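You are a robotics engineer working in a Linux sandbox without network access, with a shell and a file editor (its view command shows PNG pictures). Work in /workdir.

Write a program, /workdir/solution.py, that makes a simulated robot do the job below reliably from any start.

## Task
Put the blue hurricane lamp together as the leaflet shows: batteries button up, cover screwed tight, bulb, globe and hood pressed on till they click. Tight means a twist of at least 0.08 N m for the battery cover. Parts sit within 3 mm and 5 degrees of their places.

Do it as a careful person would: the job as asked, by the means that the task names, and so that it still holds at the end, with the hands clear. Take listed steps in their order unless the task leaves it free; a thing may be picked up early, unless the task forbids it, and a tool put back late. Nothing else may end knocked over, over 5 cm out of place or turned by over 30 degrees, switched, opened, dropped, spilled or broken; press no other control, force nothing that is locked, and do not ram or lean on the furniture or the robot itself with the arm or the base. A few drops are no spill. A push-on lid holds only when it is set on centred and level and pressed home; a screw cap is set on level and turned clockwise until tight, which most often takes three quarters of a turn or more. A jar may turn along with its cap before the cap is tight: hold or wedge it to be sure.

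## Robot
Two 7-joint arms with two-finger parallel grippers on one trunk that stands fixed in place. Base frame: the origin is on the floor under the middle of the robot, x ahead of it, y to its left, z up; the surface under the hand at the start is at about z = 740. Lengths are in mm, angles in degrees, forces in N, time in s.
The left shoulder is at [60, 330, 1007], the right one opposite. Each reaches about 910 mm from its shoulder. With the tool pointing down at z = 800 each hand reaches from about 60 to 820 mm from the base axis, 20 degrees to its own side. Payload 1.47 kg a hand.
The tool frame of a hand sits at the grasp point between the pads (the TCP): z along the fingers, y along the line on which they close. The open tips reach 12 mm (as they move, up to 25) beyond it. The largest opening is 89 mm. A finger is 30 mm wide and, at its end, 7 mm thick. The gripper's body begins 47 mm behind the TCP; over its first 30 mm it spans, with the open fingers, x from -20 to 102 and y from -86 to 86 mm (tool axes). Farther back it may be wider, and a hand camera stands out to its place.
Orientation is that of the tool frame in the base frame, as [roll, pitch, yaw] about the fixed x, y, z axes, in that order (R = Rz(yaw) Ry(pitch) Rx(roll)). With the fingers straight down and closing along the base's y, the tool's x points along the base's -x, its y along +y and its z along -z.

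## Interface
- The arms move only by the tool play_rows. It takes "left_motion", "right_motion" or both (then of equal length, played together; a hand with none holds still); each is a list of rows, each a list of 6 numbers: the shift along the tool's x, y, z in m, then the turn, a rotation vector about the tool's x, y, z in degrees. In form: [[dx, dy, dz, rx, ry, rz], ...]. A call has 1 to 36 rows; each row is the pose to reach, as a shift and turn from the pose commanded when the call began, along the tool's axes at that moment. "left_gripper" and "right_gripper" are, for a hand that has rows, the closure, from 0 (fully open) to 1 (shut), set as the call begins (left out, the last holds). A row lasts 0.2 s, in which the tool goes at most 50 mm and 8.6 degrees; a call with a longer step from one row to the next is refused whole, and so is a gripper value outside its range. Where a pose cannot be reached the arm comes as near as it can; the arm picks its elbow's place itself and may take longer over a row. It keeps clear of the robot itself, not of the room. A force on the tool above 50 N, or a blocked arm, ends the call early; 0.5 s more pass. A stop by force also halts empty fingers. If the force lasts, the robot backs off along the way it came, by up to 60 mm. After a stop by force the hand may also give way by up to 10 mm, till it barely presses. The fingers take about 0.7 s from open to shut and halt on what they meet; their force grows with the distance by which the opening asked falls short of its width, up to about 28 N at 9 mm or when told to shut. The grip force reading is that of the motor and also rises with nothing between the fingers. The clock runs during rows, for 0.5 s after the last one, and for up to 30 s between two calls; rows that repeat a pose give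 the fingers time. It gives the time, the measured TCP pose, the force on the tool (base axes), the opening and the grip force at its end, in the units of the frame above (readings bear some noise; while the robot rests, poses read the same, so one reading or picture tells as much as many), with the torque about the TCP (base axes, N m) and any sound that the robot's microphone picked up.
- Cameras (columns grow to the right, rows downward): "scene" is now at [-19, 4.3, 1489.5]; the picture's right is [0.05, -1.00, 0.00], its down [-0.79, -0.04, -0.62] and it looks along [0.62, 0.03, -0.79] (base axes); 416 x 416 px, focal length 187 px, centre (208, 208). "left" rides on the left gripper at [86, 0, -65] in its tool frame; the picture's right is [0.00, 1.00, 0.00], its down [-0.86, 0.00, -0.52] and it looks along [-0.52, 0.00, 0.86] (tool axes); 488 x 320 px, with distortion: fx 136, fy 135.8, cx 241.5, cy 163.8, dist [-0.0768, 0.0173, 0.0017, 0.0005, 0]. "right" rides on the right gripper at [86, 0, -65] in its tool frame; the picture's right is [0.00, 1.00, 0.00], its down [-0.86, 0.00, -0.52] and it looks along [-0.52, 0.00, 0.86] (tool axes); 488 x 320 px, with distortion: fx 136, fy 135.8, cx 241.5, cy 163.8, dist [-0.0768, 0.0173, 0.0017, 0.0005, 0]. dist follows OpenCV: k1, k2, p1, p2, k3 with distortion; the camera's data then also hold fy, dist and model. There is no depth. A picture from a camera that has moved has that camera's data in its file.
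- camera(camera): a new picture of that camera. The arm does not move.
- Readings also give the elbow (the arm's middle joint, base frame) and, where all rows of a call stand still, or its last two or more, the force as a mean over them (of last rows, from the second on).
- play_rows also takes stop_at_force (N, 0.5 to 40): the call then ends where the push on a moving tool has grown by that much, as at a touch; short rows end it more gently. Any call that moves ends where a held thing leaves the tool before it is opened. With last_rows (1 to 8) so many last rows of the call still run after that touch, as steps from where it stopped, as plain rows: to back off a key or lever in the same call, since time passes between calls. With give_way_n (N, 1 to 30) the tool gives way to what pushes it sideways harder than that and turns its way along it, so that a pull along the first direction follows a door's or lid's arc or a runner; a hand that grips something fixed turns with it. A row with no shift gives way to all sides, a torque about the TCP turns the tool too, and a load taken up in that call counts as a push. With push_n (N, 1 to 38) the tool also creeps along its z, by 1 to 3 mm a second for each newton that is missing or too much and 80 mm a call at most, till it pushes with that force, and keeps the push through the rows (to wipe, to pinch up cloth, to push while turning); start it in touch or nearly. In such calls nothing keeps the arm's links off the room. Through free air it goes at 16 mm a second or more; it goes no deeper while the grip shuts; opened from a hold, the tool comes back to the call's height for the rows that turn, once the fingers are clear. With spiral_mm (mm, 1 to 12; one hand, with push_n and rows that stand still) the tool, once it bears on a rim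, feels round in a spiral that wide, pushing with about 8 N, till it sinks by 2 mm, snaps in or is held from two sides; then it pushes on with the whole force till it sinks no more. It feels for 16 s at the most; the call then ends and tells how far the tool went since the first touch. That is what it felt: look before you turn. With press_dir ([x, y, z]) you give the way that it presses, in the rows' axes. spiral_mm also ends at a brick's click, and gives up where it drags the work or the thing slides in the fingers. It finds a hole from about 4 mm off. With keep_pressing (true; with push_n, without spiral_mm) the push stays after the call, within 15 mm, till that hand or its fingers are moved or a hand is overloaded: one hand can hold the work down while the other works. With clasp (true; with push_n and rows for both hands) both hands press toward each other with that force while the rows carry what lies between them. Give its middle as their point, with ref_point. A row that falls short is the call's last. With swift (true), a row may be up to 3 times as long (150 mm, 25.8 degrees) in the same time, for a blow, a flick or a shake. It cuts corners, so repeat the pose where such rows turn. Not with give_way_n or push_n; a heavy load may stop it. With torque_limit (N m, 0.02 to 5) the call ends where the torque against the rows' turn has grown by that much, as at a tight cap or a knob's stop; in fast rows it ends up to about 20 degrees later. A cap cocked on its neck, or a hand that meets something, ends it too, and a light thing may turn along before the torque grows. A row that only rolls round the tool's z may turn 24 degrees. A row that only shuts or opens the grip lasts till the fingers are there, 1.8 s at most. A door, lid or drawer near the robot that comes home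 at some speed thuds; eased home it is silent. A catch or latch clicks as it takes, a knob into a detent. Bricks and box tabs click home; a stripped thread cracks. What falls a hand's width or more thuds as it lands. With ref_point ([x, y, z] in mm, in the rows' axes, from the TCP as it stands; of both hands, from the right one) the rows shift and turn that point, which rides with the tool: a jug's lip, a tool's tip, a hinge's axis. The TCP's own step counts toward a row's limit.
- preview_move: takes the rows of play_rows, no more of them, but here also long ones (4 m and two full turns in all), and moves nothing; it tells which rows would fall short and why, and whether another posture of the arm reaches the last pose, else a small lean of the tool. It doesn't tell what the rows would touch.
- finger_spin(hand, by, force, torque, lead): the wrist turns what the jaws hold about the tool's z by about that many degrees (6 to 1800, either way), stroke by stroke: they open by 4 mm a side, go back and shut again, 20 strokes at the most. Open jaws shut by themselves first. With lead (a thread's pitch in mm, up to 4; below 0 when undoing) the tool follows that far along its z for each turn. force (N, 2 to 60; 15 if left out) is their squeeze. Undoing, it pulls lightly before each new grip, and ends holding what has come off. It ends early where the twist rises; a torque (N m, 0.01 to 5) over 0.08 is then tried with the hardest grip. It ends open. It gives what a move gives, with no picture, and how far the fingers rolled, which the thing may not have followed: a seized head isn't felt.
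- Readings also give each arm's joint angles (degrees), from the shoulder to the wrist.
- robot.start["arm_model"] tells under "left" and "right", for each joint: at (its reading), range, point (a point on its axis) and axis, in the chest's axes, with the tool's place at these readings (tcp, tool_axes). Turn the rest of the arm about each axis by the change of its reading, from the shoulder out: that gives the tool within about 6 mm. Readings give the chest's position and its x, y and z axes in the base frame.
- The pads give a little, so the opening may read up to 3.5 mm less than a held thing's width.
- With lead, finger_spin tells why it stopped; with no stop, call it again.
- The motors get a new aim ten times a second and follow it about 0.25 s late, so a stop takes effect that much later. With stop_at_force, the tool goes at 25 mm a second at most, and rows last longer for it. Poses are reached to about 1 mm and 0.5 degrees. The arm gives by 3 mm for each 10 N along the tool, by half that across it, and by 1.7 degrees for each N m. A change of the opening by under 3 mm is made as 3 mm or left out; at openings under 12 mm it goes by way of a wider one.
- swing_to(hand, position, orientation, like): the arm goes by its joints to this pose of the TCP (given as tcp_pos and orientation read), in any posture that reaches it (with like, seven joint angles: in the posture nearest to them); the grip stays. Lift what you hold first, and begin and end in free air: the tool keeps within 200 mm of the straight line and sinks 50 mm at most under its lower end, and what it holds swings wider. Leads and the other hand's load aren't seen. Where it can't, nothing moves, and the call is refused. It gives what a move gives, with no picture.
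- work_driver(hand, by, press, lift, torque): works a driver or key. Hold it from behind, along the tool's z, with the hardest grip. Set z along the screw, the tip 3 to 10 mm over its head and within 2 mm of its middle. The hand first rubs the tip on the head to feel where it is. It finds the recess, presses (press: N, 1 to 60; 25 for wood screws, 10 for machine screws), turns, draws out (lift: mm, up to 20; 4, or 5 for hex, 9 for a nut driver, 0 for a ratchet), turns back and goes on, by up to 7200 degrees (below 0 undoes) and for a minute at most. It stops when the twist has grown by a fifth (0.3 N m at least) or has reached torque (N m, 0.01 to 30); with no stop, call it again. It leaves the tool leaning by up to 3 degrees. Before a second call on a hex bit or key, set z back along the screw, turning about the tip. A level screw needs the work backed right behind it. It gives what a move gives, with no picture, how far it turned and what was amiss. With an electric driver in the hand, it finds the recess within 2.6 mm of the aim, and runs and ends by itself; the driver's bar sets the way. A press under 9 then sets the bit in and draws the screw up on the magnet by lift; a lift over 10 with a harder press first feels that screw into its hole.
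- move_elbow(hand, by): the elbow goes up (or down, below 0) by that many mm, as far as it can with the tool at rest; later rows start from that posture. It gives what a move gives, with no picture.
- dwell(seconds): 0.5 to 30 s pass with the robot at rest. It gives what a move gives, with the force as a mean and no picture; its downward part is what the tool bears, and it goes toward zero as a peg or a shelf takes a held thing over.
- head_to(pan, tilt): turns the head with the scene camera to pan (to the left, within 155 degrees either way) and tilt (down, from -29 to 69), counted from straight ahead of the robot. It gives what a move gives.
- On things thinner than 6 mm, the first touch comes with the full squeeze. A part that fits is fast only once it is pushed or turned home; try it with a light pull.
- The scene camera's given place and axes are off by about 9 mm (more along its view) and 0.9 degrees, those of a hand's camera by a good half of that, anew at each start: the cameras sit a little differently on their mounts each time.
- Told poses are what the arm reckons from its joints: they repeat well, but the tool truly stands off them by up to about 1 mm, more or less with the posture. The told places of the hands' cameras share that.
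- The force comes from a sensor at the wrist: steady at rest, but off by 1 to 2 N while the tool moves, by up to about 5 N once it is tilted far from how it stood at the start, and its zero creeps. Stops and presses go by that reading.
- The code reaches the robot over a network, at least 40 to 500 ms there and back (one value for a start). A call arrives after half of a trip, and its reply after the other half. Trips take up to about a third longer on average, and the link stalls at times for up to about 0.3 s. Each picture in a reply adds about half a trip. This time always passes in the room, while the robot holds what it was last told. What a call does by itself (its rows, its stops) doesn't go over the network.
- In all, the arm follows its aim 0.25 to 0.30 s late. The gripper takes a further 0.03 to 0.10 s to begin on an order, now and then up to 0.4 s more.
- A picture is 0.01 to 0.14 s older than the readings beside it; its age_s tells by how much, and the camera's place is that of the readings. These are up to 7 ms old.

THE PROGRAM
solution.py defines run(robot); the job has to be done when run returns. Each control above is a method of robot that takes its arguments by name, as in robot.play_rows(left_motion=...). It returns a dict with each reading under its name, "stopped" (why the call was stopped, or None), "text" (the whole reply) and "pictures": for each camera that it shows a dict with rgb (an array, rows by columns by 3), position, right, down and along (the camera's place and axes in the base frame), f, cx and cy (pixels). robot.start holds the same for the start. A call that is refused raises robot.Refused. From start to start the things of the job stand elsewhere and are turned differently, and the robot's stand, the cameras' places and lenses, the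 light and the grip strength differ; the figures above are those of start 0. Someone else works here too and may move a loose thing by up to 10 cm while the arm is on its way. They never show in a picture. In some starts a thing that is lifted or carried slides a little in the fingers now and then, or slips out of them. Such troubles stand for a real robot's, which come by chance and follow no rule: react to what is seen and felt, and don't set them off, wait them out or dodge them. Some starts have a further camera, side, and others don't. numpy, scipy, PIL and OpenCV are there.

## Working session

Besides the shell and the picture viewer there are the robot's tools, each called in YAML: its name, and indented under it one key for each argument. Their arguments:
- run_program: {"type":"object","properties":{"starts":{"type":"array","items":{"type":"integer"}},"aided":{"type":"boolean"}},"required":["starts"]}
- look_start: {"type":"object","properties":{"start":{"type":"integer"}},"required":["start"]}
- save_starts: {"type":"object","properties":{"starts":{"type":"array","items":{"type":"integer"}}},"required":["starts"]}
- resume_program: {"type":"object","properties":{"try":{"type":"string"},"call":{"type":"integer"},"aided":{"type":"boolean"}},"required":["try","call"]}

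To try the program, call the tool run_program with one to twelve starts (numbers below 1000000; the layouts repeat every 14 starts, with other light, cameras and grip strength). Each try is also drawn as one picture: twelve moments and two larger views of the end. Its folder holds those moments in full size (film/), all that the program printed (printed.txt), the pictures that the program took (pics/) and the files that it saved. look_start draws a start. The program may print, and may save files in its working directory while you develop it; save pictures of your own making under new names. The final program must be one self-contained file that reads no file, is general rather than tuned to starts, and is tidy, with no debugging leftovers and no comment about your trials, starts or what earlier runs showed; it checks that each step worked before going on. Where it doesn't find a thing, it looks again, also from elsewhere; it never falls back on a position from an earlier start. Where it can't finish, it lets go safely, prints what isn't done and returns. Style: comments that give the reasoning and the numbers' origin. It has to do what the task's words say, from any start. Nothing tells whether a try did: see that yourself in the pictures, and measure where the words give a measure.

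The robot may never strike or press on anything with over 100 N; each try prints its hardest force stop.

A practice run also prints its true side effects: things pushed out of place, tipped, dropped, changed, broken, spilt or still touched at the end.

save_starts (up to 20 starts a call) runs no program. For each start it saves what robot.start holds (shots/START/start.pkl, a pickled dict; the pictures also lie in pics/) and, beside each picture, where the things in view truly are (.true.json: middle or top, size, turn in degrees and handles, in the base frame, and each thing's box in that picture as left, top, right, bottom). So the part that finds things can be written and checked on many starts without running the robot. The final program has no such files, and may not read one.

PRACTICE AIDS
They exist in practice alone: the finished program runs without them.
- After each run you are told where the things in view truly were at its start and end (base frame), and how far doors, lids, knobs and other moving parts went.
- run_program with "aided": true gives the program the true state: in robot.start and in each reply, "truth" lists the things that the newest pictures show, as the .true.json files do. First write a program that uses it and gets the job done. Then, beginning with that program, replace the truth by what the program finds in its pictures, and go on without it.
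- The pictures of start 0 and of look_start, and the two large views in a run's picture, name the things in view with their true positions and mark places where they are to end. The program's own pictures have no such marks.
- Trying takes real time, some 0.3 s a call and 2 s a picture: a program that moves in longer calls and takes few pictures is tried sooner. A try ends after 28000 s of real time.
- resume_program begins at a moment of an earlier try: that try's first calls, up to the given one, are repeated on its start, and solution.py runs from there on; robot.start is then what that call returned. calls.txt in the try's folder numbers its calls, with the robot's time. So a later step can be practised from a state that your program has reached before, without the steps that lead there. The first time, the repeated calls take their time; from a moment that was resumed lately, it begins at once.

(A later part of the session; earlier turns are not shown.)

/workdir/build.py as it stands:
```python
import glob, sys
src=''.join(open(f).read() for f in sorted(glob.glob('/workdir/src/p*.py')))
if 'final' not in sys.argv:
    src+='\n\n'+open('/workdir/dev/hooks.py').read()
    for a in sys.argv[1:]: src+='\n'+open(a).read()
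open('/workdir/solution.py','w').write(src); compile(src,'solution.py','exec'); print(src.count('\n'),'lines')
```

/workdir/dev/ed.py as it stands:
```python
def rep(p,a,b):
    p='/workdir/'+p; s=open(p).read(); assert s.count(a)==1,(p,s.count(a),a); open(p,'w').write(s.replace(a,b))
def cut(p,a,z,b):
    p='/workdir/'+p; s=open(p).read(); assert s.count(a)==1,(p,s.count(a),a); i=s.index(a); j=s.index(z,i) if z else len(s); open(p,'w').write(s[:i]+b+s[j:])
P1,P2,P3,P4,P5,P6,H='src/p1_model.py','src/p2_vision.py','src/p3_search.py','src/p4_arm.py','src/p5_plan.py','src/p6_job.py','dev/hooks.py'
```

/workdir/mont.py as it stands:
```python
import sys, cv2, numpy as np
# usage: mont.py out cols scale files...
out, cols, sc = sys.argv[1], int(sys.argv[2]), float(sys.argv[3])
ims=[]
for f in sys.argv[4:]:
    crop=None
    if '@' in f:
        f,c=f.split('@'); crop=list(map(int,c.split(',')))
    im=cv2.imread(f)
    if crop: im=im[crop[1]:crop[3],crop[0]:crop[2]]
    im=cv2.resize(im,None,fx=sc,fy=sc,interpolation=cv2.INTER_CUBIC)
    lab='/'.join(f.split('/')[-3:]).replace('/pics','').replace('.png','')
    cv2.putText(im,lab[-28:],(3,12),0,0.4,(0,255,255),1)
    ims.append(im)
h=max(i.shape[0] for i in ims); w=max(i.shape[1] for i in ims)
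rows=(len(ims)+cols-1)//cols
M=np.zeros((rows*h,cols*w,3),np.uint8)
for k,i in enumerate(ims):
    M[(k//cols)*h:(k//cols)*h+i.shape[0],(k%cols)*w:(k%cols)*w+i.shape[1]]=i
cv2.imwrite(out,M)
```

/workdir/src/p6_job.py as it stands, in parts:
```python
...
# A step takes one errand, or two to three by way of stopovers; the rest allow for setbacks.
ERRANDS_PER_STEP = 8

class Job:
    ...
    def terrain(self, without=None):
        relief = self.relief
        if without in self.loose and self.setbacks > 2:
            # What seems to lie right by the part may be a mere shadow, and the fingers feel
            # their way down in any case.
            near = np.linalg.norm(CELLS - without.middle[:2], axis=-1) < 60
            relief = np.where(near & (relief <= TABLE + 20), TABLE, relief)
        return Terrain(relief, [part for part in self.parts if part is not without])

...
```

```bash
cd /workdir && ls runs/061_start52058 | grep -v fit_ ; cat src/p3_search.py; python3 mont.py /tmp/m.png 3 3 runs/061_start52058/map_*.png
```

```text
calls.txt
film
film.png
log.txt
map_031.png
map_160.png
map_195.png
pics
printed.txt
sights.pkl
solution.py
state_002.pkl
state_054.pkl
state_077.pkl
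state_100.pkl
state_125.pkl
state_131.pkl
state_166.pkl
state_216.pkl
state_276.pkl
state_297.pkl
state_326.pkl
survey_031.pkl
survey_160.pkl
survey_195.pkl


# ------------------------------------------------------------------------------ searching

# The table as a grid of cells, as far as the arms can reach.
CELL = 4.0
CORNER = np.array([150.0, -450.0])
CELLS = np.moveaxis(np.mgrid[:225, :300], 0, -1) * CELL + CORNER
SHIFTS = np.moveaxis(np.mgrid[-15:16:2.5, -15:16:2.5, :1], 0, -1)[:, :, 0]


def cell_of(points):
    """The index into the grid of the cell under each point."""
    index = np.rint((points[..., :2] - CORNER) / CELL).astype(int)
    return tuple(np.moveaxis(np.clip(index, 0, np.array(CELLS.shape[:2]) - 1), -1, 0))


def tones_at(views, places, height, known=()):
    """Each view's tone at this height over the places; NaN where it has no fair sight of them."""
    points = np.insert(places, 2, TABLE + height, axis=-1)
    tones = []
    for view in views:
        pixels, eye = view.project(points), view.frame[:3, 3]
        fair = (view.shows(points, pixels) & ~view.nearest(view.cover(known), pixels)
                & (unit(points - eye)[..., 2] < -0.35))
        tones.append(np.where(fair[..., None], view.nearest(view.tone, pixels), np.nan))
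    return np.array(tones)


def seeds(views, shape, height, known, area):
    """Places where the views agree on a blob of about the shape's size and colour."""
    tones = tones_at(views, CELLS, height, known)
    bright, blue, green = np.moveaxis(tones, -1, 0)
    coloured = {BLUE: (blue > 0.9) & (bright < 0.15), YELLOW: green > 0.5,
                PALE: (blue > 0.35) & (bright > -0.05)}[shape.colour]
    seen = np.isfinite(blue).sum(0) + 0.5
    solid, coloured = ((blue > 0.35) | (green > 0.5)).sum(0) / seen, coloured.sum(0) / seen

    def blur(image, radii):
        return cv2.GaussianBlur(image, (0, 0), radii * shape.radius / CELL)

    merit = (blur(solid, 0.5) - blur(solid, 1.5)) * blur(coloured, 1) * area
    peaks = (merit == ndimage.maximum_filter(merit, 7)) & (merit > 0.003)
    return CELLS[peaks][np.argsort(-merit[peaks])[:6]]


def guesses(views, shape, known=(), area=True, slack=0):
    """Ways that the shape may rest in the views, the likeliest first. Each view may put it
    up to slack mm apart, for cameras whose mounts aren't known yet."""
    found = []
    for tilt, headings in shape.rests:
        height = min(Part.resting(shape, CORNER, 0, tilt).middle[2] - TABLE, 25)
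        for place in seeds(views, shape, height, known, area):
            middle = np.append(place, TABLE + height)
            near = sorted((view for view in views if view.shows(middle, view.project(middle))),
                          key=lambda view: np.linalg.norm(view.frame[:3, 3] - middle))[:4]
            scores = np.zeros((len(headings), *SHIFTS.shape[:2]))
            for view, (k, heading) in itertools.product(near, enumerate(headings)):
                score = view.scan(view.edges(Part.resting(shape, place, heading, tilt)), SHIFTS)
                scores[k] += ndimage.maximum_filter(score, 1 + 2 * round(slack / 2.5)) / len(near)
            # Slack makes a plateau of the best score; smoothing picks the middle of it.
            scores += 0.1 * ndimage.uniform_filter(scores, (1, 5, 5))
            k, i, j = np.unravel_index(scores.argmax(), scores.shape)
            found.append((scores.max(),
                          Part.resting(shape, place + SHIFTS[i, j, :2], headings[k], tilt)))
    return [part for _, part in sorted(found, key=lambda entry: -entry[0])]


def apart(part, others):
    return all(np.linalg.norm((part.middle - other.middle)[:2])
               > 0.8 * (part.shape.radius + other.shape.radius) for other in others)


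def find(views, shape, count, known, area, earlier, margin):
    """Up to count parts of this shape, besides the known parts, that beat a look-alike by the
    margin. Where such parts were seen earlier in the job is worth a try as well."""
    tried = guesses(views, shape, known, area)[:count + 3]
    tried += [Part(shape, part.frame) for part in earlier if part.shape is shape]
    for part in tried:
        fit(views, [part], known, reaches=(4, 3, 2))
    found = []
    for score, part in sorted(((agreement(views, part, known), part) for part in tried),
                              key=lambda entry: -entry[0]):
        if score > shape.mimic + margin and len(found) < count and apart(part, [*known, *found]):
            found.append(part)
    return found


def nudge(view, part, others, shifts):
    """Moves the part by the shift at which the view shows it best; near ones are favoured."""
    shifts = shifts.reshape(-1, 3)
    scores = view.scan(view.edges(part, others), shifts) - 0.01 * np.linalg.norm(shifts, axis=1)
    part.frame = shifted(part.frame, shifts[scores.argmax()])


def oddness(views, places, height, known=()):
    """How far from wood the places look: the lower quartile over the views, which ignores
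    glare and whatever merely hides a place from some side. NaN where nothing is seen."""
    _, blue, green = np.moveaxis(tones_at(views, places, height, known), -1, 0)
    odd = np.sort(np.maximum(blue, green - 0.2), axis=0)
    return np.take_along_axis(odd, np.isfinite(odd).sum(0)[None] // 4, 0)[0]


def table_top(views):
    """The table's cells. Its edges run along the base's axes; the floor is bluer by 0.3."""
    wood = oddness(views, CELLS, 0) < 0.17
    near = (350 < CELLS[:, 0, 0]) & (CELLS[:, 0, 0] < 700)
    table = np.zeros(wood.shape, bool)
    columns = longest_run(wood[near].mean(0) > 0.25)
    table[longest_run(wood[:, columns].mean(1) > 0.25), columns] = True
    return table


def longest_run(flags):
    labels, _ = ndimage.label(ndimage.median_filter(flags, 9))
    runs = ndimage.find_objects(labels) or [(slice(0, 0),)]
    return max(runs, key=lambda run: run[0].stop - run[0].start)[0]


def survey_relief(views, table, known):
    """The height of whatever stands on the table besides the known parts, cell by cell."""
    odd = oddness(views, CELLS, 5, known)
    level = ndimage.median_filter(np.nan_to_num(odd, nan=1), 3)
    # Low things of wood, like a holder, stand out only against the table right round them.
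    things = (level > 0.35) | (level - ndimage.grey_opening(level, 19) > 0.13)
    things = ndimage.binary_opening(things & table & np.isfinite(odd), np.ones((3, 3)))
    # A thing goes up for as long as the views see no wood past it.
    relief, standing = np.where(things, 20.0, 0), np.ones(things.sum(), bool)
    for height in range(20, 300, 20):
        standing &= oddness(views, CELLS[things], height, known) > 0.35
        relief[things] += 20 * standing
    # What is this tall is the leaflet. Its face leans back by 31 degrees, taken here as 25.
    face = 20 + np.cumsum(relief > 150, axis=0) * CELL / np.tan(np.radians(25))
    return TABLE + np.where(relief > 150, np.minimum(relief, face), relief)


class Terrain:
    """What the hand has to keep clear of, as a map of heights."""

    def __init__(self, relief, parts):
        heights = relief.copy()
        for part in parts:
            near = np.linalg.norm(CELLS - part.middle[:2], axis=-1) < 70
            eye = part.middle + 5000 * UP
            rays = unit(np.insert(CELLS[near], 2, part.middle[2], axis=1) - eye)
            heights[near] = np.maximum(heights[near], eye[2] + part.cast(eye, rays)[0] * rays[:, 2])
        # Widened by 4, 8, 16 and 28 mm: from the least room that will do to room for travel.
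        discs = [cv2.getStructuringElement(cv2.MORPH_ELLIPSE, (n, n)) for n in (3, 5, 9, 15)]
        self.levels = [cv2.dilate(heights, disc) for disc in discs]

    def crowding(self, points):
        """The cost of putting a body's points there: 0 with room all round, inf with none."""
        cells = cell_of(points)
        for level, cost in zip(self.levels, (np.inf, 6, 2, 1)):
            if (points[:, 2] < level[cells] + 1).any():
                return cost
        return 0

    def lift(self, points):
        """How far a body's points must rise to travel: 20 mm over all that is known, and
        over the height of a loose part (66 mm) that someone may have put in the way."""
        floor = np.maximum(self.levels[-1][cell_of(points)] + 20, TABLE + 75)
        return (floor - points[:, 2]).max()
```

View /tmp/m.png

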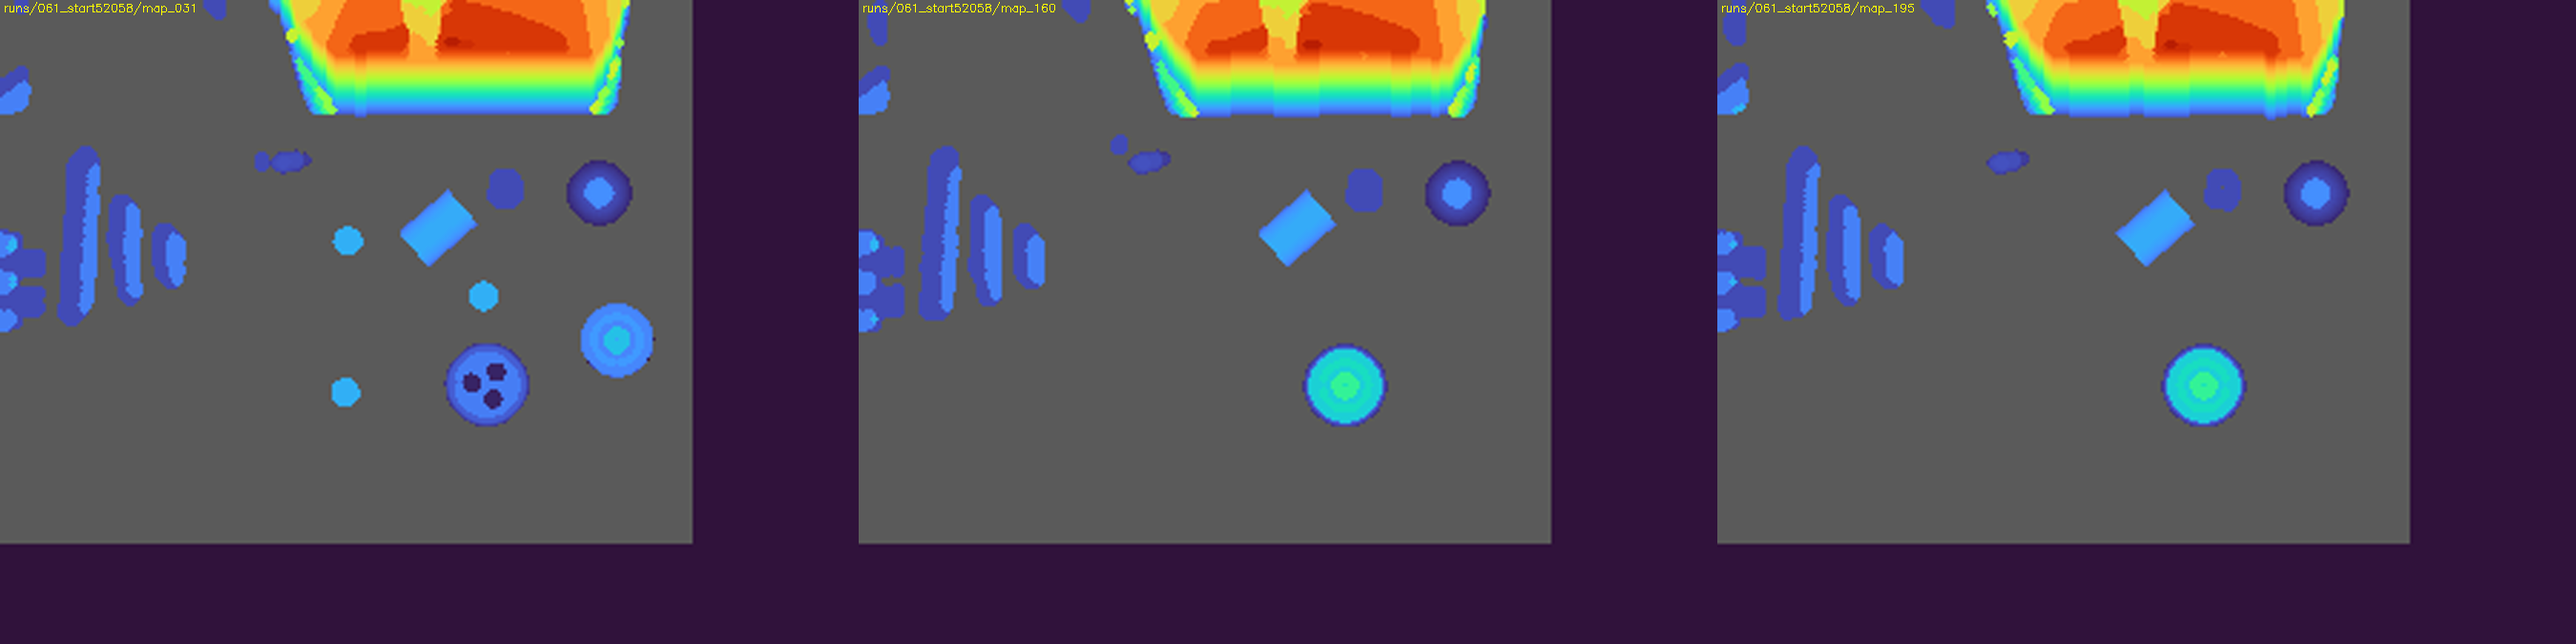

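```bash
cd /workdir && cat > dev/e.py <<'EOF'
from ed import *
rep(P6,'self.setbacks > 2:','self.setbacks > 1:')
rep(P6,'ERRANDS_PER_STEP = 8','ERRANDS_PER_STEP = 10')
EOF
cd dev && python3 e.py && cd .. && cat src/p2_vision.py
```

```text
# ------------------------------------------------------------------------------ pictures

# A tone is (brightness, blue against red, green against both) on a log scale, so that
# exposure and colour cast drop out of any difference between two tones.
TONE_AXES = np.array([[0.2, 0.2, 0.2], [-1.0, 0.0, 1.0], [-1.0, 2.0, -1.0]], np.float32)
# Each material's usual tone less that of the table's wood, in the order of their numbers.
TONES = np.array([[0, 0, 0], [-0.3, 1.4, 0.05], [-0.45, 0.6, -0.05], [-1.1, 0.7, -0.05],
                  [-0.35, -1.2, 1.15], [0.3, 0.6, 0], [0, 0, 0]])
Edges = namedtuple("Edges", "points pixels normals contrast")


class View:
    """One picture from a hand camera. mount is the hand's estimate of how its camera sits
    off the told place: a shift (mm) and a turn (degrees) in the camera's axes."""

    def __init__(self, picture, tool, width, mount):
        axes = np.transpose([picture[key] for key in ("right", "down", "along")])
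        self.told = pose(picture["position"], spin(rotvec(axes)))
        self.tool, self.width, self.mount = tool, width, mount
        self.focal = np.array([picture["f"], picture.get("fy", picture["f"])])
        self.centre = np.array([picture["cx"], picture["cy"]])
        self.lens = np.array(picture.get("dist", [0] * 5), float)
        self.colour = cv2.GaussianBlur(picture["rgb"].astype(np.float32), (0, 0), 0.6)
        self.size = np.array(self.colour.shape[1::-1])
        self.mask_hand()
        # The offset tames the grain of near-black pixels.
        self.tone = np.log(self.colour + 0.06 * np.median(self.colour) + 1) @ TONE_AXES.T
        # Wood is the reddish tone that fills most of the table's middle, in front of the robot.
        middle = np.mgrid[250:800:10, -100:500:10, TABLE:TABLE + 1].reshape(3, -1).T
        pixels = self.project(middle)
        steep = unit(middle - self.frame[:3, 3])[:, 2] < -0.4
        wood = self.nearest(self.tone, pixels[self.shows(middle, pixels) & steep])
        if (wood[:, 1] < -0.3).sum() < 30:
            wood = self.tone.reshape(-1, 3)
        self.tone -= np.median(wood[wood[:, 1] <= max(-0.3, wood[:, 1].min())], axis=0)

    @property
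    def frame(self):
        return self.told @ pose(self.mount[:3], spin(self.mount[3:]))

    def mask_hand(self):
        """Works out, for each pixel, the range at which the hand itself gets in the way."""
        columns, rows = self.size // 2
        pixels = (np.mgrid[:rows, :columns][::-1].reshape(2, -1).T * 2 + 0.5 - self.centre)
        flat = cv2.undistortPoints((pixels / self.focal)[:, None], np.eye(3), self.lens)[:, 0]
        camera = inverse(self.tool) @ self.frame
        rays = unit(np.c_[flat, np.ones(len(flat))]) @ camera[:3, :3].T + 1e-9
        free = np.full(len(rays), np.inf)
        for box in hand_boxes(self.width)[:-1]:
            low, high = ((corner - camera[:3, 3]) / rays for corner in box)
            near, far = np.minimum(low, high).max(1), np.maximum(low, high).min(1)
            free = np.where((0 < near) & (near < far), np.minimum(free, near), free)
        free = ndimage.minimum_filter(free.reshape(rows, columns), 3)
        self.free = free.repeat(2, 0).repeat(2, 1)

    def cover(self, parts):
        """The pixels that the parts take up, with a fringe."""
        covered = np.zeros(self.size[::-1], np.uint8)
        for part in parts:
            corners = self.project(part.hull).astype(np.int32)
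            cv2.fillConvexPoly(covered, cv2.convexHull(corners), 1)
        return cv2.dilate(covered, np.ones((7, 7), np.uint8)) > 0

    def project(self, points):
        frame = self.frame
        local = (points - frame[:3, 3]) @ frame[:3, :3]
        # The picture's corners lie about 3 out; clipping keeps the lens polynomial sane.
        x, y = np.clip(local[..., :2] / np.maximum(local[..., 2:], 1e-3), -4, 4).T
        k1, k2, p1, p2, k3 = self.lens
        r2 = x * x + y * y
        gain = 1 + r2 * (k1 + r2 * (k2 + r2 * k3))
        distorted = np.array([x * gain + 2 * p1 * x * y + p2 * (r2 + 2 * x * x),
                              y * gain + 2 * p2 * x * y + p1 * (r2 + 2 * y * y)])
        return distorted.T * self.focal + self.centre

    def shows(self, points, pixels):
        """Which points are in the picture and not behind the hand."""
        inside = ((pixels > 3) & (pixels < self.size - 4)).all(-1)
        ranges = np.linalg.norm(points - self.frame[:3, 3], axis=-1)
        return inside & (ranges < self.nearest(self.free, pixels))

    def nearest(self, image, pixels):
        index = np.clip(np.rint(pixels), 0, self.size - 1).astype(int)
        return image[index[..., 1], index[..., 0]]

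    def smooth(self, image, pixels):
        return cv2.remap(image, pixels.astype(np.float32), None, cv2.INTER_CUBIC,
                         borderMode=cv2.BORDER_REPLICATE)

    def gradients(self, edges):
        """How many pixels each edge point moves along its normal per mm along x, y and z."""
        moved = self.project(edges.points + 0.1 * np.eye(3)[:, None]) - edges.pixels
        return (moved * edges.normals).sum(-1).T / 0.1

    def edges(self, part, others=()):
        """The edges that the part should show, and the change of tone across each."""
        eye = self.frame[:3, 3]
        per_pixel = np.linalg.norm(eye - part.middle) / self.focal[0]
        points, tangents = part.shape.outline(carry(inverse(part.frame), eye), 2.5 * per_pixel)
        points, tangents = carry(part.frame, points), tangents @ part.frame[:3, :3].T
        pixels = self.project(points)
        keep = self.shows(points, pixels)
        points, tangents, pixels = points[keep], tangents[keep], pixels[keep]
        normals = unit(self.project(points + 0.1 * tangents) - pixels)[:, ::-1] * (1, -1)
        # Three rays per point: at it, and a pixel and a half to either side.
        sight = points - eye
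        aside = unit(np.cross(tangents, sight))
        rate = ((self.project(points + 0.1 * aside) - pixels) * normals).sum(1) / 0.1
        aside *= 1.5 / np.where(abs(rate) < 1e-3, 1e-3, rate)[:, None]
        rays = unit(np.vstack([sight, sight - aside, sight + aside]))
        ranges, material = part.cast(eye, rays)
        own = np.isfinite(ranges)
        # A ray that misses ends on the table, unless it runs nearly level or meets the hand.
        hand = self.nearest(self.free, np.vstack([pixels + k * normals for k in (0, -1.5, 1.5)]))
        material[~own] = np.where((rays[:, 2] < -0.3) & np.isinf(hand), WOOD, UNKNOWN)[~own]
        for other in others:
            offset = other.middle - eye
            if other is part or not (np.linalg.norm(np.cross(rays, offset), axis=1)
                                     < np.hypot(other.shape.radius, other.shape.height / 2)).any():
                continue
            other_ranges, other_material = other.cast(eye, rays)
            nearer = other_ranges < ranges
            ranges[nearer], material[nearer] = other_ranges[nearer], other_material[nearer]
            own[nearer] = False
        _, before, after = material.reshape(3, -1)
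        keep = ((ranges[:len(points)] > np.linalg.norm(sight, axis=1) - 2.5)
                & (before != after) & own.reshape(3, -1)[1:].any(0))
        known = (before != UNKNOWN) & (after != UNKNOWN)
        contrast = unit(TONES[after] - TONES[before]) * known[:, None]
        return Edges(points[keep], pixels[keep], normals[keep], contrast[keep])

    def likeness(self, edges, pixels):
        """From -1 to 1: is there an edge of the expected kind at these pixels (edge, try, 2)?"""
        across = 1.5 * edges.normals[:, None]
        change = self.nearest(self.tone, pixels + across) - self.nearest(self.tone, pixels - across)
        size = np.linalg.norm(change, axis=-1)
        along = np.where(edges.contrast.any(1)[:, None],
                         (change * edges.contrast[:, None]).sum(-1), 0.6 * size)
        return along / np.hypot(size, 0.2)

    def scan(self, edges, shifts):
        """The edges' mean likeness with their part moved by each of the shifts."""
        edges = Edges(*(field[::len(field) // 50 + 1] for field in edges))
        pixels = self.project(edges.points[:, None] + shifts.reshape(-1, 3))
        scores = self.likeness(edges, pixels).sum(0) / (len(edges.points) + 5)
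        return scores.reshape(shifts.shape[:-1])

    def match(self, edges, reach):
        """Each edge's true place along its normal, within reach pixels, and a weight."""
        steps = np.arange(-reach - 1, reach + 1.1, 0.5)
        pixels = edges.pixels[:, None] + steps[:, None] * edges.normals[:, None]
        colours = self.smooth(self.colour, pixels)
        slope = np.linalg.norm(colours[:, 2:] - colours[:, :-2], axis=2)
        left, middle, right = slope[:, :-2], slope[:, 1:-1], slope[:, 2:]
        steps = steps[2:-2]
        merit = (np.maximum(self.likeness(edges, pixels[:, 2:-2]), 0)
                 * ((middle >= left) & (middle > right)) * middle / (middle + 4))
        best = np.arange(len(merit)), (merit * np.exp(-(steps / reach) ** 2)).argmax(1)
        bend = np.minimum(left[best] - 2 * middle[best] + right[best], -1e-6)
        peak = np.clip((left[best] - right[best]) / bend / 2, -1, 1)
        return steps[best[1]] + 0.5 * peak, merit[best]


# ------------------------------------------------------------------------------ fitting

# How freely a fit may shift (mm) and turn (degrees) things: a part that rests on the table
# (base axes), a camera on its mount (the task gives 5 mm, more along the view, and half a
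# degree), and each single picture (the arm stands up to 1 mm off its told pose).
ON_TABLE = np.array([30, 30, 0.02, 0.01, 0.01, 30])
MOUNT_PLAY = np.array([5, 5, 10, 0.8, 0.8, 0.8])
PICTURE_PLAY = np.array([0.7, 0.7, 0.7, 0.1, 0.1, 0.1])
EDGE_NOISE = 0.6  # pixels


def in_hand(view, part):
    """Axes (across the view, along it, between the jaws) and the freedom in them of a part
    in the hand. The jaws centre and square it, but it can slide and swivel between the pads.
    Only a large part shows its range by its size."""
    jaws = view.tool[:3, 1]
    across = unit(np.cross(part.middle - view.frame[:3, 3], jaws))
    depth, swivel = (3, 4) if part.shape.radius > 15 else (0.2, 0.5)
    return (np.c_[across, np.cross(jaws, across), jaws],
            np.array([3, depth, 0.3, 0.5, 0.5, swivel]))


def fit(views, parts, others=(), reaches=(6, 4, 3, 2, 2), play=None, mounts=(),
        mount_play=MOUNT_PLAY):
    """Moves the parts, and the given camera mounts, until the edges that they should show
    lie on the pictures' edges (Gauss-Newton; one round per reach, in pixels, of the search
    for those edges). play maps a part to (axes, its freedom in these axes)."""
    anchors = [(part.middle, part.frame[:3, :3].copy()) for part in parts]
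    first_mounts = [mount.copy() for mount in mounts]
    size = 6 * (len(parts) + len(mounts))
    blocks = [slice(i, i + 6) for i in range(0, size, 6)]
    for reach in reaches:
        # The normal equations; the last column holds their right-hand side.
        system = np.zeros((size, size + 1))
        for view in views:
            axes, eye = view.frame[:3, :3], view.frame[:3, 3]
            own = np.diag(np.r_[np.zeros(size + 1), PICTURE_PLAY ** -2])
            for part, block in zip(parts, blocks):
                edges = view.edges(part, [*parts, *others])
                if len(edges.points) < 6:
                    continue
                miss, merit = view.match(edges, reach)
                shift = view.gradients(edges)
                turn, swing = (np.radians(np.cross(edges.points - pivot, shift))
                               for pivot in (part.middle, eye))
                rows = np.zeros((len(miss), size + 7))
                rows[:, size] = miss
                rows[:, block] = np.c_[shift, turn]
                rows[:, -6:] = -np.c_[shift @ axes, swing @ axes]
                for mount, mount_block in zip(mounts, blocks[len(parts):]):
                    rows[:, mount_block] = rows[:, -6:] * (mount is view.mount)
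                weight = merit / (1 + (3 * miss / reach) ** 2) / EDGE_NOISE ** 2
                own += rows.T @ (rows * weight[:, None])
            # The picture's own pose error (the last six unknowns) is eliminated here.
            error = np.linalg.solve(own[-6:, -6:], own[-6:, :-6])
            system += own[:size, :-6] - own[:size, -6:] @ error
        for part, block, (middle, rotation) in zip(parts, blocks, anchors):
            axes, freedom = (play or {}).get(part, (np.eye(3), ON_TABLE))
            axes = np.kron(np.eye(2), axes) / freedom
            strayed = np.r_[part.middle - middle, rotvec(part.frame[:3, :3] @ rotation.T)]
            system[block, block] += axes @ axes.T
            system[block, size] -= axes @ axes.T @ strayed
        for mount, block, first in zip(mounts, blocks[len(parts):], first_mounts):
            system[block, block] += np.diag(mount_play ** -2.0)
            system[block, size] -= (mount - first) / mount_play ** 2
        steps = np.linalg.solve(system[:, :size], system[:, size]).reshape(-1, 6)
        for part, step in zip(parts, steps):
            middle = part.middle
            part.frame = pose(middle + step[:3], spin(step[3:])) @ pose(-middle) @ part.frame
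        for mount, step in zip(mounts, steps[len(parts):]):
            mount += step


def agreement(views, part, others=()):
    """How much of the part's outline the pictures bear out (0 where they hardly show it)."""
    scores = [np.zeros(8)]
    for view in views:
        edges = view.edges(part, others)
        scores.append(view.likeness(edges, edges.pixels[:, None])[:, 0])
    return np.concatenate(scores).mean()
```

```bash
cd /workdir && python3 build.py final && awk 'length>100' solution.py | wc -l; grep -nE "open\(|pickle|imwrite|truth|STATE|log\(|import os|TODO|start ?[0-9]|run [0-9]" solution.py; python3 -m pyflakes solution.py 2>&1 | head; grep -n "print(" solution.py; cp solution.py solution_v5_final.py
```

```text
1401 lines
0
280:        self.tone = np.log(self.colour + 0.06 * np.median(self.colour) + 1) @ TONE_AXES.T
python3.13: No module named pyflakes
1341:            print(f"The {step.shape.name} has not gone home.")
1396:            print(f"Setback: {trouble}.")
1399:        print("Not done:", ", ".join(step.shape.name for step in job.to_do))
1401:        print("The lamp is put together.")
```

run_program:
  starts: [63060,63061,63062,63063,63064,63065,63066,63067,63068,63069,63070,63071]

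```text
start 63060: the program ran to its end; ended at 643 s after 343 calls; force stops 0; side effects: none; picture: runs/062_start63060/film.png
truly, at the start (base frame, mm): lamp base middle [661.0, -174.0, 760.0], turned -18.0 degrees; yellow battery middle [646.0, 158.0, 770.0], turned -115.0 degrees; yellow battery middle [580.0, 134.0, 770.0], turned -79.0 degrees; yellow battery middle [616.0, 241.0, 770.0], turned 77.0 degrees; battery cover middle [435.0, 129.0, 773.0], turned 108.0 degrees; lamp bulb middle [478.0, 283.0, 751.0], turned 80.0 degrees; lamp globe middle [561.0, 335.0, 769.0], turned -82.0 degrees; lamp hood middle [575.0, 24.0, 763.0], turned 137.0 degrees; driftwood stick middle [590.0, 505.0, 747.0], turned 1.0 degrees; bulb holder middle [680.0, 40.0, 748.0], turned -90.0 degrees; driftwood stick middle [600.0, 565.0, 747.0], turned -2.0 degrees
truly, at the end (base frame, mm): lamp base middle [661.0, -173.0, 760.0], turned -22.0 degrees; battery cover middle [661.0, -173.0, 803.0], turned 70.0 degrees; lamp bulb middle [661.0, -173.0, 850.0], turned 147.0 degrees; lamp globe middle [661.0, -173.0, 856.0], turned 144.0 degrees; lamp hood middle [661.0, -173.0, 914.0], turned 118.0 degrees; driftwood stick middle [590.0, 505.0, 747.0], turned 1.0 degrees; driftwood stick middle [600.0, 565.0, 747.0], turned -2.0 degrees; driftwood stick middle [620.0, 625.0, 747.0], turned -2.0 degrees
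Setback: the battery is no longer where it was.
The lamp is put together.

start 63061: the program ran to its end; ended at 709 s after 369 calls; force stops 0; side effects: none; picture: runs/062_start63061/film.png
truly, at the start (base frame, mm): lamp base middle [560.0, 100.0, 760.0], turned -90.0 degrees; yellow battery middle [632.0, 228.0, 770.0], turned 72.0 degrees; yellow battery middle [515.0, 311.0, 770.0], turned -161.0 degrees; yellow battery middle [574.0, 301.0, 770.0], turned 60.0 degrees; battery cover middle [558.0, -71.0, 773.0], turned -84.0 degrees; lamp bulb middle [462.0, 149.0, 751.0], turned -148.0 degrees; lamp globe middle [661.0, 341.0, 769.0], turned -137.0 degrees; lamp hood middle [354.0, 52.0, 763.0], turned -20.0 degrees; driftwood stick middle [590.0, 505.0, 747.0], turned 1.0 degrees; driftwood stick middle [600.0, 565.0, 747.0], turned -2.0 degrees; driftwood stick middle [620.0, 625.0, 747.0], turned -2.0 degrees; bulb holder middle [680.0, 40.0, 748.0], turned -90.0 degrees
truly, at the end (base frame, mm): lamp base middle [558.0, 106.0, 760.0], turned -102.0 degrees; battery cover middle [558.0, 106.0, 803.0], turned -62.0 degrees; lamp globe middle [558.0, 106.0, 856.0], turned 12.0 degrees; lamp hood middle [558.0, 106.0, 914.0], turned -5.0 degrees; driftwood stick middle [590.0, 505.0, 747.0], turned 1.0 degrees; driftwood stick middle [600.0, 565.0, 747.0], turned -2.0 degrees; driftwood stick middle [620.0, 625.0, 747.0], turned -2.0 degrees
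Setback: the globe is no longer where it was.
Setback: the globe is no longer where it was.
Setback: the globe is no longer where it was.
The lamp is put together.

start 63062: the program ran to its end; ended at 491 s after 264 calls; force stops 0; side effects: none; picture: runs/062_start63062/film.png
truly, at the start (base frame, mm): lamp base middle [512.0, 67.0, 760.0], turned -127.0 degrees; yellow battery middle [502.0, 263.0, 770.0], turned 163.0 degrees; yellow battery middle [634.0, 71.0, 770.0], turned 42.0 degrees; yellow battery middle [711.0, 259.0, 770.0], turned 58.0 degrees; battery cover middle [572.0, -114.0, 773.0], turned 25.0 degrees; lamp bulb middle [821.0, 338.0, 751.0], turned -9.0 degrees; lamp globe middle [729.0, 134.0, 769.0], turned 40.0 degrees; lamp hood middle [777.0, -90.0, 763.0], turned 11.0 degrees; bulb holder middle [780.0, 40.0, 748.0], turned -90.0 degrees; driftwood stick middle [690.0, 505.0, 747.0], turned 1.0 degrees
truly, at the end (base frame, mm): lamp base middle [510.0, 68.0, 760.0], turned -139.0 degrees; yellow battery middle [524.0, 51.0, 777.0], turned 128.0 degrees; yellow battery middle [487.0, 64.0, 777.0], turned 83.0 degrees; yellow battery middle [516.0, 88.0, 777.0], turned -51.0 degrees; battery cover middle [510.0, 68.0, 803.0], turned 48.0 degrees; lamp globe middle [510.0, 68.0, 856.0], turned 149.0 degrees; lamp hood middle [510.0, 68.0, 914.0], turned 31.0 degrees
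The lamp is put together.

start 63063: the program ran to its end; ended at 517 s after 229 calls; force stops 0; side effects: none; picture: runs/062_start63063/film.png
truly, at the start (base frame, mm): lamp base middle [392.0, 124.0, 760.0], turned 100.0 degrees; yellow battery middle [667.0, 170.0, 770.0], turned -51.0 degrees; yellow battery middle [596.0, 53.0, 770.0], turned 1.0 degrees; yellow battery middle [390.0, 244.0, 770.0], turned 104.0 degrees; battery cover middle [458.0, -24.0, 773.0], turned -145.0 degrees; lamp bulb middle [715.0, -160.0, 751.0], turned -41.0 degrees; lamp globe middle [662.0, 326.0, 769.0], turned -165.0 degrees; lamp hood middle [622.0, -57.0, 763.0], turned 25.0 degrees; driftwood stick middle [590.0, 505.0, 747.0], turned 1.0 degrees; driftwood stick middle [600.0, 565.0, 747.0], turned -2.0 degrees; bulb holder middle [680.0, 40.0, 748.0], turned -90.0 degrees
truly, at the end (base frame, mm): lamp base middle [392.0, 124.0, 760.0], turned 87.0 degrees; battery cover middle [392.0, 124.0, 803.0], turned -131.0 degrees; lamp bulb middle [392.0, 124.0, 850.0], turned 150.0 degrees; lamp globe middle [392.0, 124.0, 856.0], turned 26.0 degrees; lamp hood middle [392.0, 124.0, 914.0], turned 48.0 degrees; driftwood stick middle [590.0, 505.0, 747.0], turned 1.0 degrees; driftwood stick middle [600.0, 565.0, 747.0], turned -2.0 degrees; driftwood stick middle [620.0, 625.0, 747.0], turned -2.0 degrees
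The lamp is put together.

start 63064: the program ran to its end; ended at 549 s after 278 calls; force stops 0; side effects: none; picture: runs/062_start63064/film.png
truly, at the start (base frame, mm): lamp base middle [562.0, 77.0, 760.0], turned -18.0 degrees; yellow battery middle [408.0, 273.0, 770.0], turned 144.0 degrees; yellow battery middle [598.0, 328.0, 770.0], turned 155.0 degrees; yellow battery middle [614.0, 202.0, 770.0], turned 41.0 degrees; battery cover middle [430.0, -75.0, 773.0], turned -37.0 degrees; lamp bulb middle [762.0, -113.0, 751.0], turned -31.0 degrees; lamp globe middle [415.0, 155.0, 769.0], turned 134.0 degrees; lamp hood middle [622.0, -88.0, 763.0], turned 2.0 degrees; bulb holder middle [680.0, 40.0, 748.0], turned -90.0 degrees
truly, at the end (base frame, mm): lamp base middle [561.0, 81.0, 760.0], turned -33.0 degrees; battery cover middle [561.0, 81.0, 803.0], turned -18.0 degrees; lamp globe middle [561.0, 81.0, 856.0], turned 158.0 degrees; lamp hood middle [561.0, 81.0, 914.0], turned 9.0 degrees; driftwood stick middle [590.0, 505.0, 747.0], turned 1.0 degrees; driftwood stick middle [600.0, 565.0, 747.0], turned -2.0 degrees; driftwood stick middle [620.0, 625.0, 747.0], turned -2.0 degrees
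Setback: the battery is no longer where it was.
The lamp is put together.

start 63065: the program ran to its end; ended at 571 s after 264 calls; force stops 0; side effects: none; picture: runs/062_start63065/film.png
truly, at the start (base frame, mm): lamp base middle [557.0, 128.0, 760.0], turned 35.0 degrees; yellow battery middle [387.0, 139.0, 770.0], turned 5.0 degrees; yellow battery middle [578.0, 260.0, 770.0], turned 104.0 degrees; yellow battery middle [466.0, 317.0, 770.0], turned -146.0 degrees; battery cover middle [409.0, -51.0, 773.0], turned -26.0 degrees; lamp bulb middle [546.0, -48.0, 751.0], turned -9.0 degrees; lamp globe middle [727.0, 249.0, 769.0], turned -27.0 degrees; lamp hood middle [719.0, -89.0, 763.0], turned 179.0 degrees; driftwood stick middle [590.0, 505.0, 747.0], turned 1.0 degrees; driftwood stick middle [600.0, 565.0, 747.0], turned -2.0 degrees; driftwood stick middle [620.0, 625.0, 747.0], turned -2.0 degrees; starfish topper middle [750.0, 685.0, 773.0], turned -90.0 degrees
truly, at the end (base frame, mm): lamp base middle [557.0, 128.0, 760.0], turned 33.0 degrees; battery cover middle [557.0, 128.0, 803.0], turned -15.0 degrees; lamp bulb middle [557.0, 128.0, 850.0], turned 86.0 degrees; lamp globe middle [557.0, 128.0, 856.0], turned 88.0 degrees; lamp hood middle [557.0, 128.0, 914.0], turned -153.0 degrees; driftwood stick middle [590.0, 505.0, 747.0], turned 1.0 degrees; driftwood stick middle [600.0, 565.0, 747.0], turned -2.0 degrees; driftwood stick middle [620.0, 625.0, 747.0], turned -2.0 degrees
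Setback: the battery has slipped out of the left hand.
The lamp is put together.

start 63066: the program ran to its end; ended at 407 s after 226 calls; force stops 0; side effects: none; picture: runs/062_start63066/film.png
truly, at the start (base frame, mm): lamp base middle [580.0, 66.0, 760.0], turned 83.0 degrees; yellow battery middle [453.0, 61.0, 770.0], turned 54.0 degrees; yellow battery middle [473.0, 208.0, 770.0], turned 161.0 degrees; yellow battery middle [557.0, 217.0, 770.0], turned 2.0 degrees; battery cover middle [441.0, -100.0, 773.0], turned -134.0 degrees; lamp bulb middle [689.0, -47.0, 751.0], turned -81.0 degrees; lamp globe middle [676.0, 239.0, 782.0], turned -28.0 degrees; lamp hood middle [637.0, -135.0, 763.0], turned -27.0 degrees; driftwood stick middle [590.0, 505.0, 747.0], turned 1.0 degrees; driftwood stick middle [600.0, 565.0, 747.0], turned -2.0 degrees; bulb holder middle [680.0, 40.0, 748.0], turned -90.0 degrees; driftwood stick middle [620.0, 625.0, 747.0], turned -2.0 degrees
truly, at the end (base frame, mm): lamp base middle [581.0, 66.0, 760.0], turned 84.0 degrees; yellow battery middle [591.0, 45.0, 777.0], turned 19.0 degrees; yellow battery middle [594.0, 84.0, 777.0], turned -131.0 degrees; yellow battery middle [559.0, 68.0, 777.0], turned 7.0 degrees; battery cover middle [581.0, 66.0, 803.0], turned -116.0 degrees; lamp bulb middle [581.0, 66.0, 850.0], turned 66.0 degrees; lamp globe middle [581.0, 66.0, 856.0], turned -46.0 degrees; lamp hood middle [581.0, 66.0, 914.0], turned 1.0 degrees; driftwood stick middle [590.0, 505.0, 747.0], turned 1.0 degrees; driftwood stick middle [600.0, 565.0, 747.0], turned -2.0 degrees; driftwood stick middle [620.0, 625.0, 747.0], turned -2.0 degrees
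The lamp is put together.

start 63067: the program ran to its end; ended at 515 s after 252 calls; force stops 0; side effects: none; picture: runs/062_start63067/film.png
truly, at the start (base frame, mm): lamp base middle [509.0, 51.0, 760.0], turned -25.0 degrees; yellow battery middle [717.0, 118.0, 770.0], turned 12.0 degrees; yellow battery middle [543.0, 248.0, 770.0], turned 82.0 degrees; yellow battery middle [642.0, 116.0, 770.0], turned -155.0 degrees; battery cover middle [491.0, -123.0, 773.0], turned 51.0 degrees; lamp bulb middle [785.0, 118.0, 751.0], turned -138.0 degrees; lamp globe middle [647.0, 270.0, 769.0], turned 35.0 degrees; lamp hood middle [701.0, -89.0, 763.0], turned 33.0 degrees; driftwood stick middle [640.0, 505.0, 747.0], turned 1.0 degrees; bulb holder middle [730.0, 40.0, 748.0], turned -90.0 degrees; driftwood stick middle [650.0, 565.0, 747.0], turned -2.0 degrees
truly, at the end (base frame, mm): lamp base middle [505.0, 50.0, 760.0], turned -43.0 degrees; battery cover middle [505.0, 50.0, 803.0], turned -77.0 degrees; lamp bulb middle [505.0, 50.0, 850.0], turned -176.0 degrees; lamp globe middle [505.0, 50.0, 856.0], turned 57.0 degrees; lamp hood middle [505.0, 50.0, 914.0], turned 61.0 degrees; driftwood stick middle [640.0, 505.0, 747.0], turned 1.0 degrees; driftwood stick middle [650.0, 565.0, 747.0], turned -2.0 degrees
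The lamp is put together.

start 63068: the program ran to its end; ended at 737 s after 361 calls; force stops 0; side effects: none; picture: runs/062_start63068/film.png
truly, at the start (base frame, mm): lamp base middle [536.0, 85.0, 760.0], turned 109.0 degrees; yellow battery middle [565.0, 371.0, 770.0], turned 157.0 degrees; yellow battery middle [485.0, 270.0, 770.0], turned -41.0 degrees; yellow battery middle [583.0, 240.0, 770.0], turned -102.0 degrees; battery cover middle [565.0, -103.0, 773.0], turned 64.0 degrees; lamp bulb middle [742.0, 36.0, 751.0], turned -49.0 degrees; lamp globe middle [703.0, 250.0, 769.0], turned -33.0 degrees; lamp hood middle [707.0, -86.0, 763.0], turned 49.0 degrees; driftwood stick middle [590.0, 505.0, 747.0], turned 1.0 degrees; driftwood stick middle [600.0, 565.0, 747.0], turned -2.0 degrees; bulb holder middle [680.0, 40.0, 748.0], turned -90.0 degrees; driftwood stick middle [620.0, 625.0, 747.0], turned -2.0 degrees
truly, at the end (base frame, mm): lamp base middle [536.0, 85.0, 760.0], turned 91.0 degrees; battery cover middle [536.0, 85.0, 803.0], turned 27.0 degrees; lamp bulb middle [536.0, 85.0, 850.0], turned -88.0 degrees; lamp globe middle [536.0, 85.0, 856.0], turned 123.0 degrees; lamp hood middle [536.0, 85.0, 914.0], turned 78.0 degrees; driftwood stick middle [590.0, 505.0, 747.0], turned 1.0 degrees; driftwood stick middle [600.0, 565.0, 747.0], turned -2.0 degrees; driftwood stick middle [620.0, 625.0, 747.0], turned -2.0 degrees
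Setback: the battery has slipped out of the left hand.
Setback: the globe has slipped out of the right hand.
The lamp is put together.

start 63069: the program ran to its end; ended at 591 s after 318 calls; force stops 0; side effects: none; picture: runs/062_start63069/film.png
truly, at the start (base frame, mm): lamp base middle [556.0, 117.0, 760.0], turned 12.0 degrees; yellow battery middle [397.0, 104.0, 770.0], turned 157.0 degrees; yellow battery middle [751.0, 33.0, 770.0], turned -25.0 degrees; yellow battery middle [559.0, 233.0, 770.0], turned -14.0 degrees; battery cover middle [468.0, -105.0, 773.0], turned 106.0 degrees; lamp bulb middle [671.0, 220.0, 751.0], turned -85.0 degrees; lamp globe middle [707.0, 304.0, 769.0], turned -128.0 degrees; lamp hood middle [668.0, -124.0, 763.0], turned -47.0 degrees; driftwood stick middle [590.0, 505.0, 747.0], turned 1.0 degrees; driftwood stick middle [600.0, 565.0, 747.0], turned -2.0 degrees; bulb holder middle [680.0, 40.0, 748.0], turned -90.0 degrees
truly, at the end (base frame, mm): lamp base middle [556.0, 118.0, 760.0], turned 2.0 degrees; battery cover middle [556.0, 118.0, 803.0], turned 128.0 degrees; lamp bulb middle [556.0, 118.0, 850.0], turned -123.0 degrees; lamp globe middle [556.0, 118.0, 856.0], turned -115.0 degrees; lamp hood middle [556.0, 118.0, 914.0], turned -15.0 degrees; driftwood stick middle [590.0, 505.0, 747.0], turned 1.0 degrees; driftwood stick middle [600.0, 565.0, 747.0], turned -2.0 degrees; driftwood stick middle [620.0, 625.0, 747.0], turned -2.0 degrees
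Setback: the battery is no longer where it was.
Setback: the battery has slipped out of the left hand.
The lamp is put together.

start 63070: the program ran to its end; ended at 402 s after 220 calls; force stops 0; side effects: none; picture: runs/062_start63070/film.png
truly, at the start (base frame, mm): lamp base middle [535.0, 66.0, 760.0], turned -145.0 degrees; yellow battery middle [353.0, 275.0, 770.0], turned -63.0 degrees; yellow battery middle [627.0, 339.0, 770.0], turned -43.0 degrees; yellow battery middle [489.0, 260.0, 770.0], turned 31.0 degrees; battery cover middle [468.0, -112.0, 773.0], turned -151.0 degrees; lamp bulb middle [423.0, 132.0, 751.0], turned -55.0 degrees; lamp globe middle [590.0, 216.0, 769.0], turned 7.0 degrees; lamp hood middle [671.0, -108.0, 763.0], turned 119.0 degrees; driftwood stick middle [590.0, 505.0, 747.0], turned 1.0 degrees
truly, at the end (base frame, mm): lamp base middle [536.0, 71.0, 760.0], turned -160.0 degrees; yellow battery middle [550.0, 87.0, 777.0], turned -118.0 degrees; yellow battery middle [514.0, 74.0, 777.0], turned -50.0 degrees; yellow battery middle [542.0, 50.0, 777.0], turned -16.0 degrees; battery cover middle [536.0, 71.0, 803.0], turned -142.0 degrees; lamp bulb middle [536.0, 71.0, 850.0], turned -70.0 degrees; lamp globe middle [536.0, 71.0, 856.0], turned 73.0 degrees; lamp hood middle [536.0, 71.0, 914.0], turned 147.0 degrees; driftwood stick middle [590.0, 505.0, 747.0], turned 1.0 degrees; driftwood stick middle [600.0, 565.0, 747.0], turned -2.0 degrees; driftwood stick middle [620.0, 625.0, 747.0], turned -2.0 degrees
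The lamp is put together.

start 63071: the program ran to its end; ended at 554 s after 268 calls; force stops 0; side effects: none; picture: runs/062_start63071/film.png
truly, at the start (base frame, mm): lamp base middle [514.0, 150.0, 760.0], turned 21.0 degrees; yellow battery middle [802.0, 117.0, 770.0], turned -146.0 degrees; yellow battery middle [665.0, 203.0, 770.0], turned -34.0 degrees; yellow battery middle [594.0, 280.0, 770.0], turned 163.0 degrees; battery cover middle [483.0, -11.0, 773.0], turned -134.0 degrees; lamp bulb middle [781.0, -133.0, 751.0], turned -3.0 degrees; lamp globe middle [646.0, 60.0, 769.0], turned -14.0 degrees; lamp hood middle [628.0, -76.0, 763.0], turned -107.0 degrees; driftwood stick middle [640.0, 505.0, 747.0], turned 1.0 degrees; bulb holder middle [730.0, 40.0, 748.0], turned -90.0 degrees; driftwood stick middle [650.0, 565.0, 747.0], turned -2.0 degrees
truly, at the end (base frame, mm): lamp base middle [514.0, 148.0, 760.0], turned 22.0 degrees; battery cover middle [514.0, 148.0, 803.0], turned -116.0 degrees; lamp bulb middle [514.0, 148.0, 850.0], turned 163.0 degrees; lamp globe middle [514.0, 148.0, 856.0], turned -101.0 degrees; lamp hood middle [514.0, 148.0, 914.0], turned -89.0 degrees; driftwood stick middle [640.0, 505.0, 747.0], turned 1.0 degrees; driftwood stick middle [650.0, 565.0, 747.0], turned -2.0 degrees
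The lamp is put together.
```

```bash
cd /workdir; grep -n camera runs/062_start63061/calls.txt | tr '\n' ';' | cut -c1-2500; echo; ls runs/062_start63061/pics | grep png | tr '\n' ' '
```

```text
6:6 16.2 s camera;9:9 21.0 s camera;12:12 25.5 s camera;15:15 28.1 s camera;20:20 39.4 s camera;23:23 43.8 s camera;26:26 48.2 s camera;29:29 50.9 s camera;35:35 72.2 s camera;40:40 77.9 s camera;43:43 80.8 s camera;46:46 84.6 s camera;58:58 106.2 s camera;63:63 112.4 s camera;66:66 115.6 s camera;69:69 119.4 s camera;81:81 139.8 s camera;86:86 145.3 s camera;89:89 149.3 s camera;92:92 153.1 s camera;104:104 176.9 s camera;109:109 182.4 s camera;112:112 185.2 s camera;115:115 189.0 s camera;129:129 259.1 s camera;134:134 266.6 s camera;137:137 271.3 s camera;140:140 275.1 s camera;156:156 302.5 s camera;161:161 311.7 s camera;164:164 318.1 s camera;177:177 342.4 s camera;187:187 360.8 s camera;190:190 365.6 s camera;193:193 370.0 s camera;196:196 372.6 s camera;201:201 383.9 s camera;204:204 388.4 s camera;207:207 392.8 s camera;210:210 395.5 s camera;216:216 417.9 s camera;226:226 435.1 s camera;229:229 440.0 s camera;232:232 444.4 s camera;235:235 447.0 s camera;240:240 458.6 s camera;243:243 463.0 s camera;246:246 467.4 s camera;249:249 470.0 s camera;255:255 491.8 s camera;265:265 509.3 s camera;268:268 514.1 s camera;271:271 518.5 s camera;274:274 521.1 s camera;279:279 532.6 s camera;282:282 537.0 s camera;285:285 541.5 s camera;288:288 544.3 s camera;294:294 569.0 s camera;299:299 576.6 s camera;302:302 583.7 s camera;315:315 610.5 s camera;320:320 618.3 s camera;323:323 624.6 s camera;326:326 629.0 s camera;343:343 672.6 s camera;348:348 678.7 s camera;351:351 682.4 s camera;354:354 686.3 s camera;

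000_left.png 000_right.png 000_scene.png 008_left.png 012_left.png 015_left.png 019_left.png 026_right.png 029_right.png 033_right.png 036_right.png 045_left.png 051_left.png 054_left.png 058_left.png 073_left.png 079_left.png 082_left.png 086_left.png 100_left.png 106_left.png 109_left.png 113_left.png 127_left.png 133_left.png 136_left.png 139_left.png 155_left.png 161_left.png 164_left.png 167_left.png 185_left.png 191_left.png 194_left.png 208_right.png 219_left.png 222_left.png 226_left.png 229_left.png 234_right.png 237_right.png 241_right.png 244_right.png 251_right.png 261_left.png 265_left.png 268_left.png 271_left.png 276_right.png 279_right.png 283_right.png 286_right.png 293_right.png 303_left.png 307_left.png 310_left.png 313_left.png 318_right.png 321_right.png 325_right.png 328_right.png 334_right.png 340_right.png 343_right.png 357_left.png 362_left.png 365_left.png 368_left.png 386_left.png 391_left.png 394_left.png 397_left.png 
```

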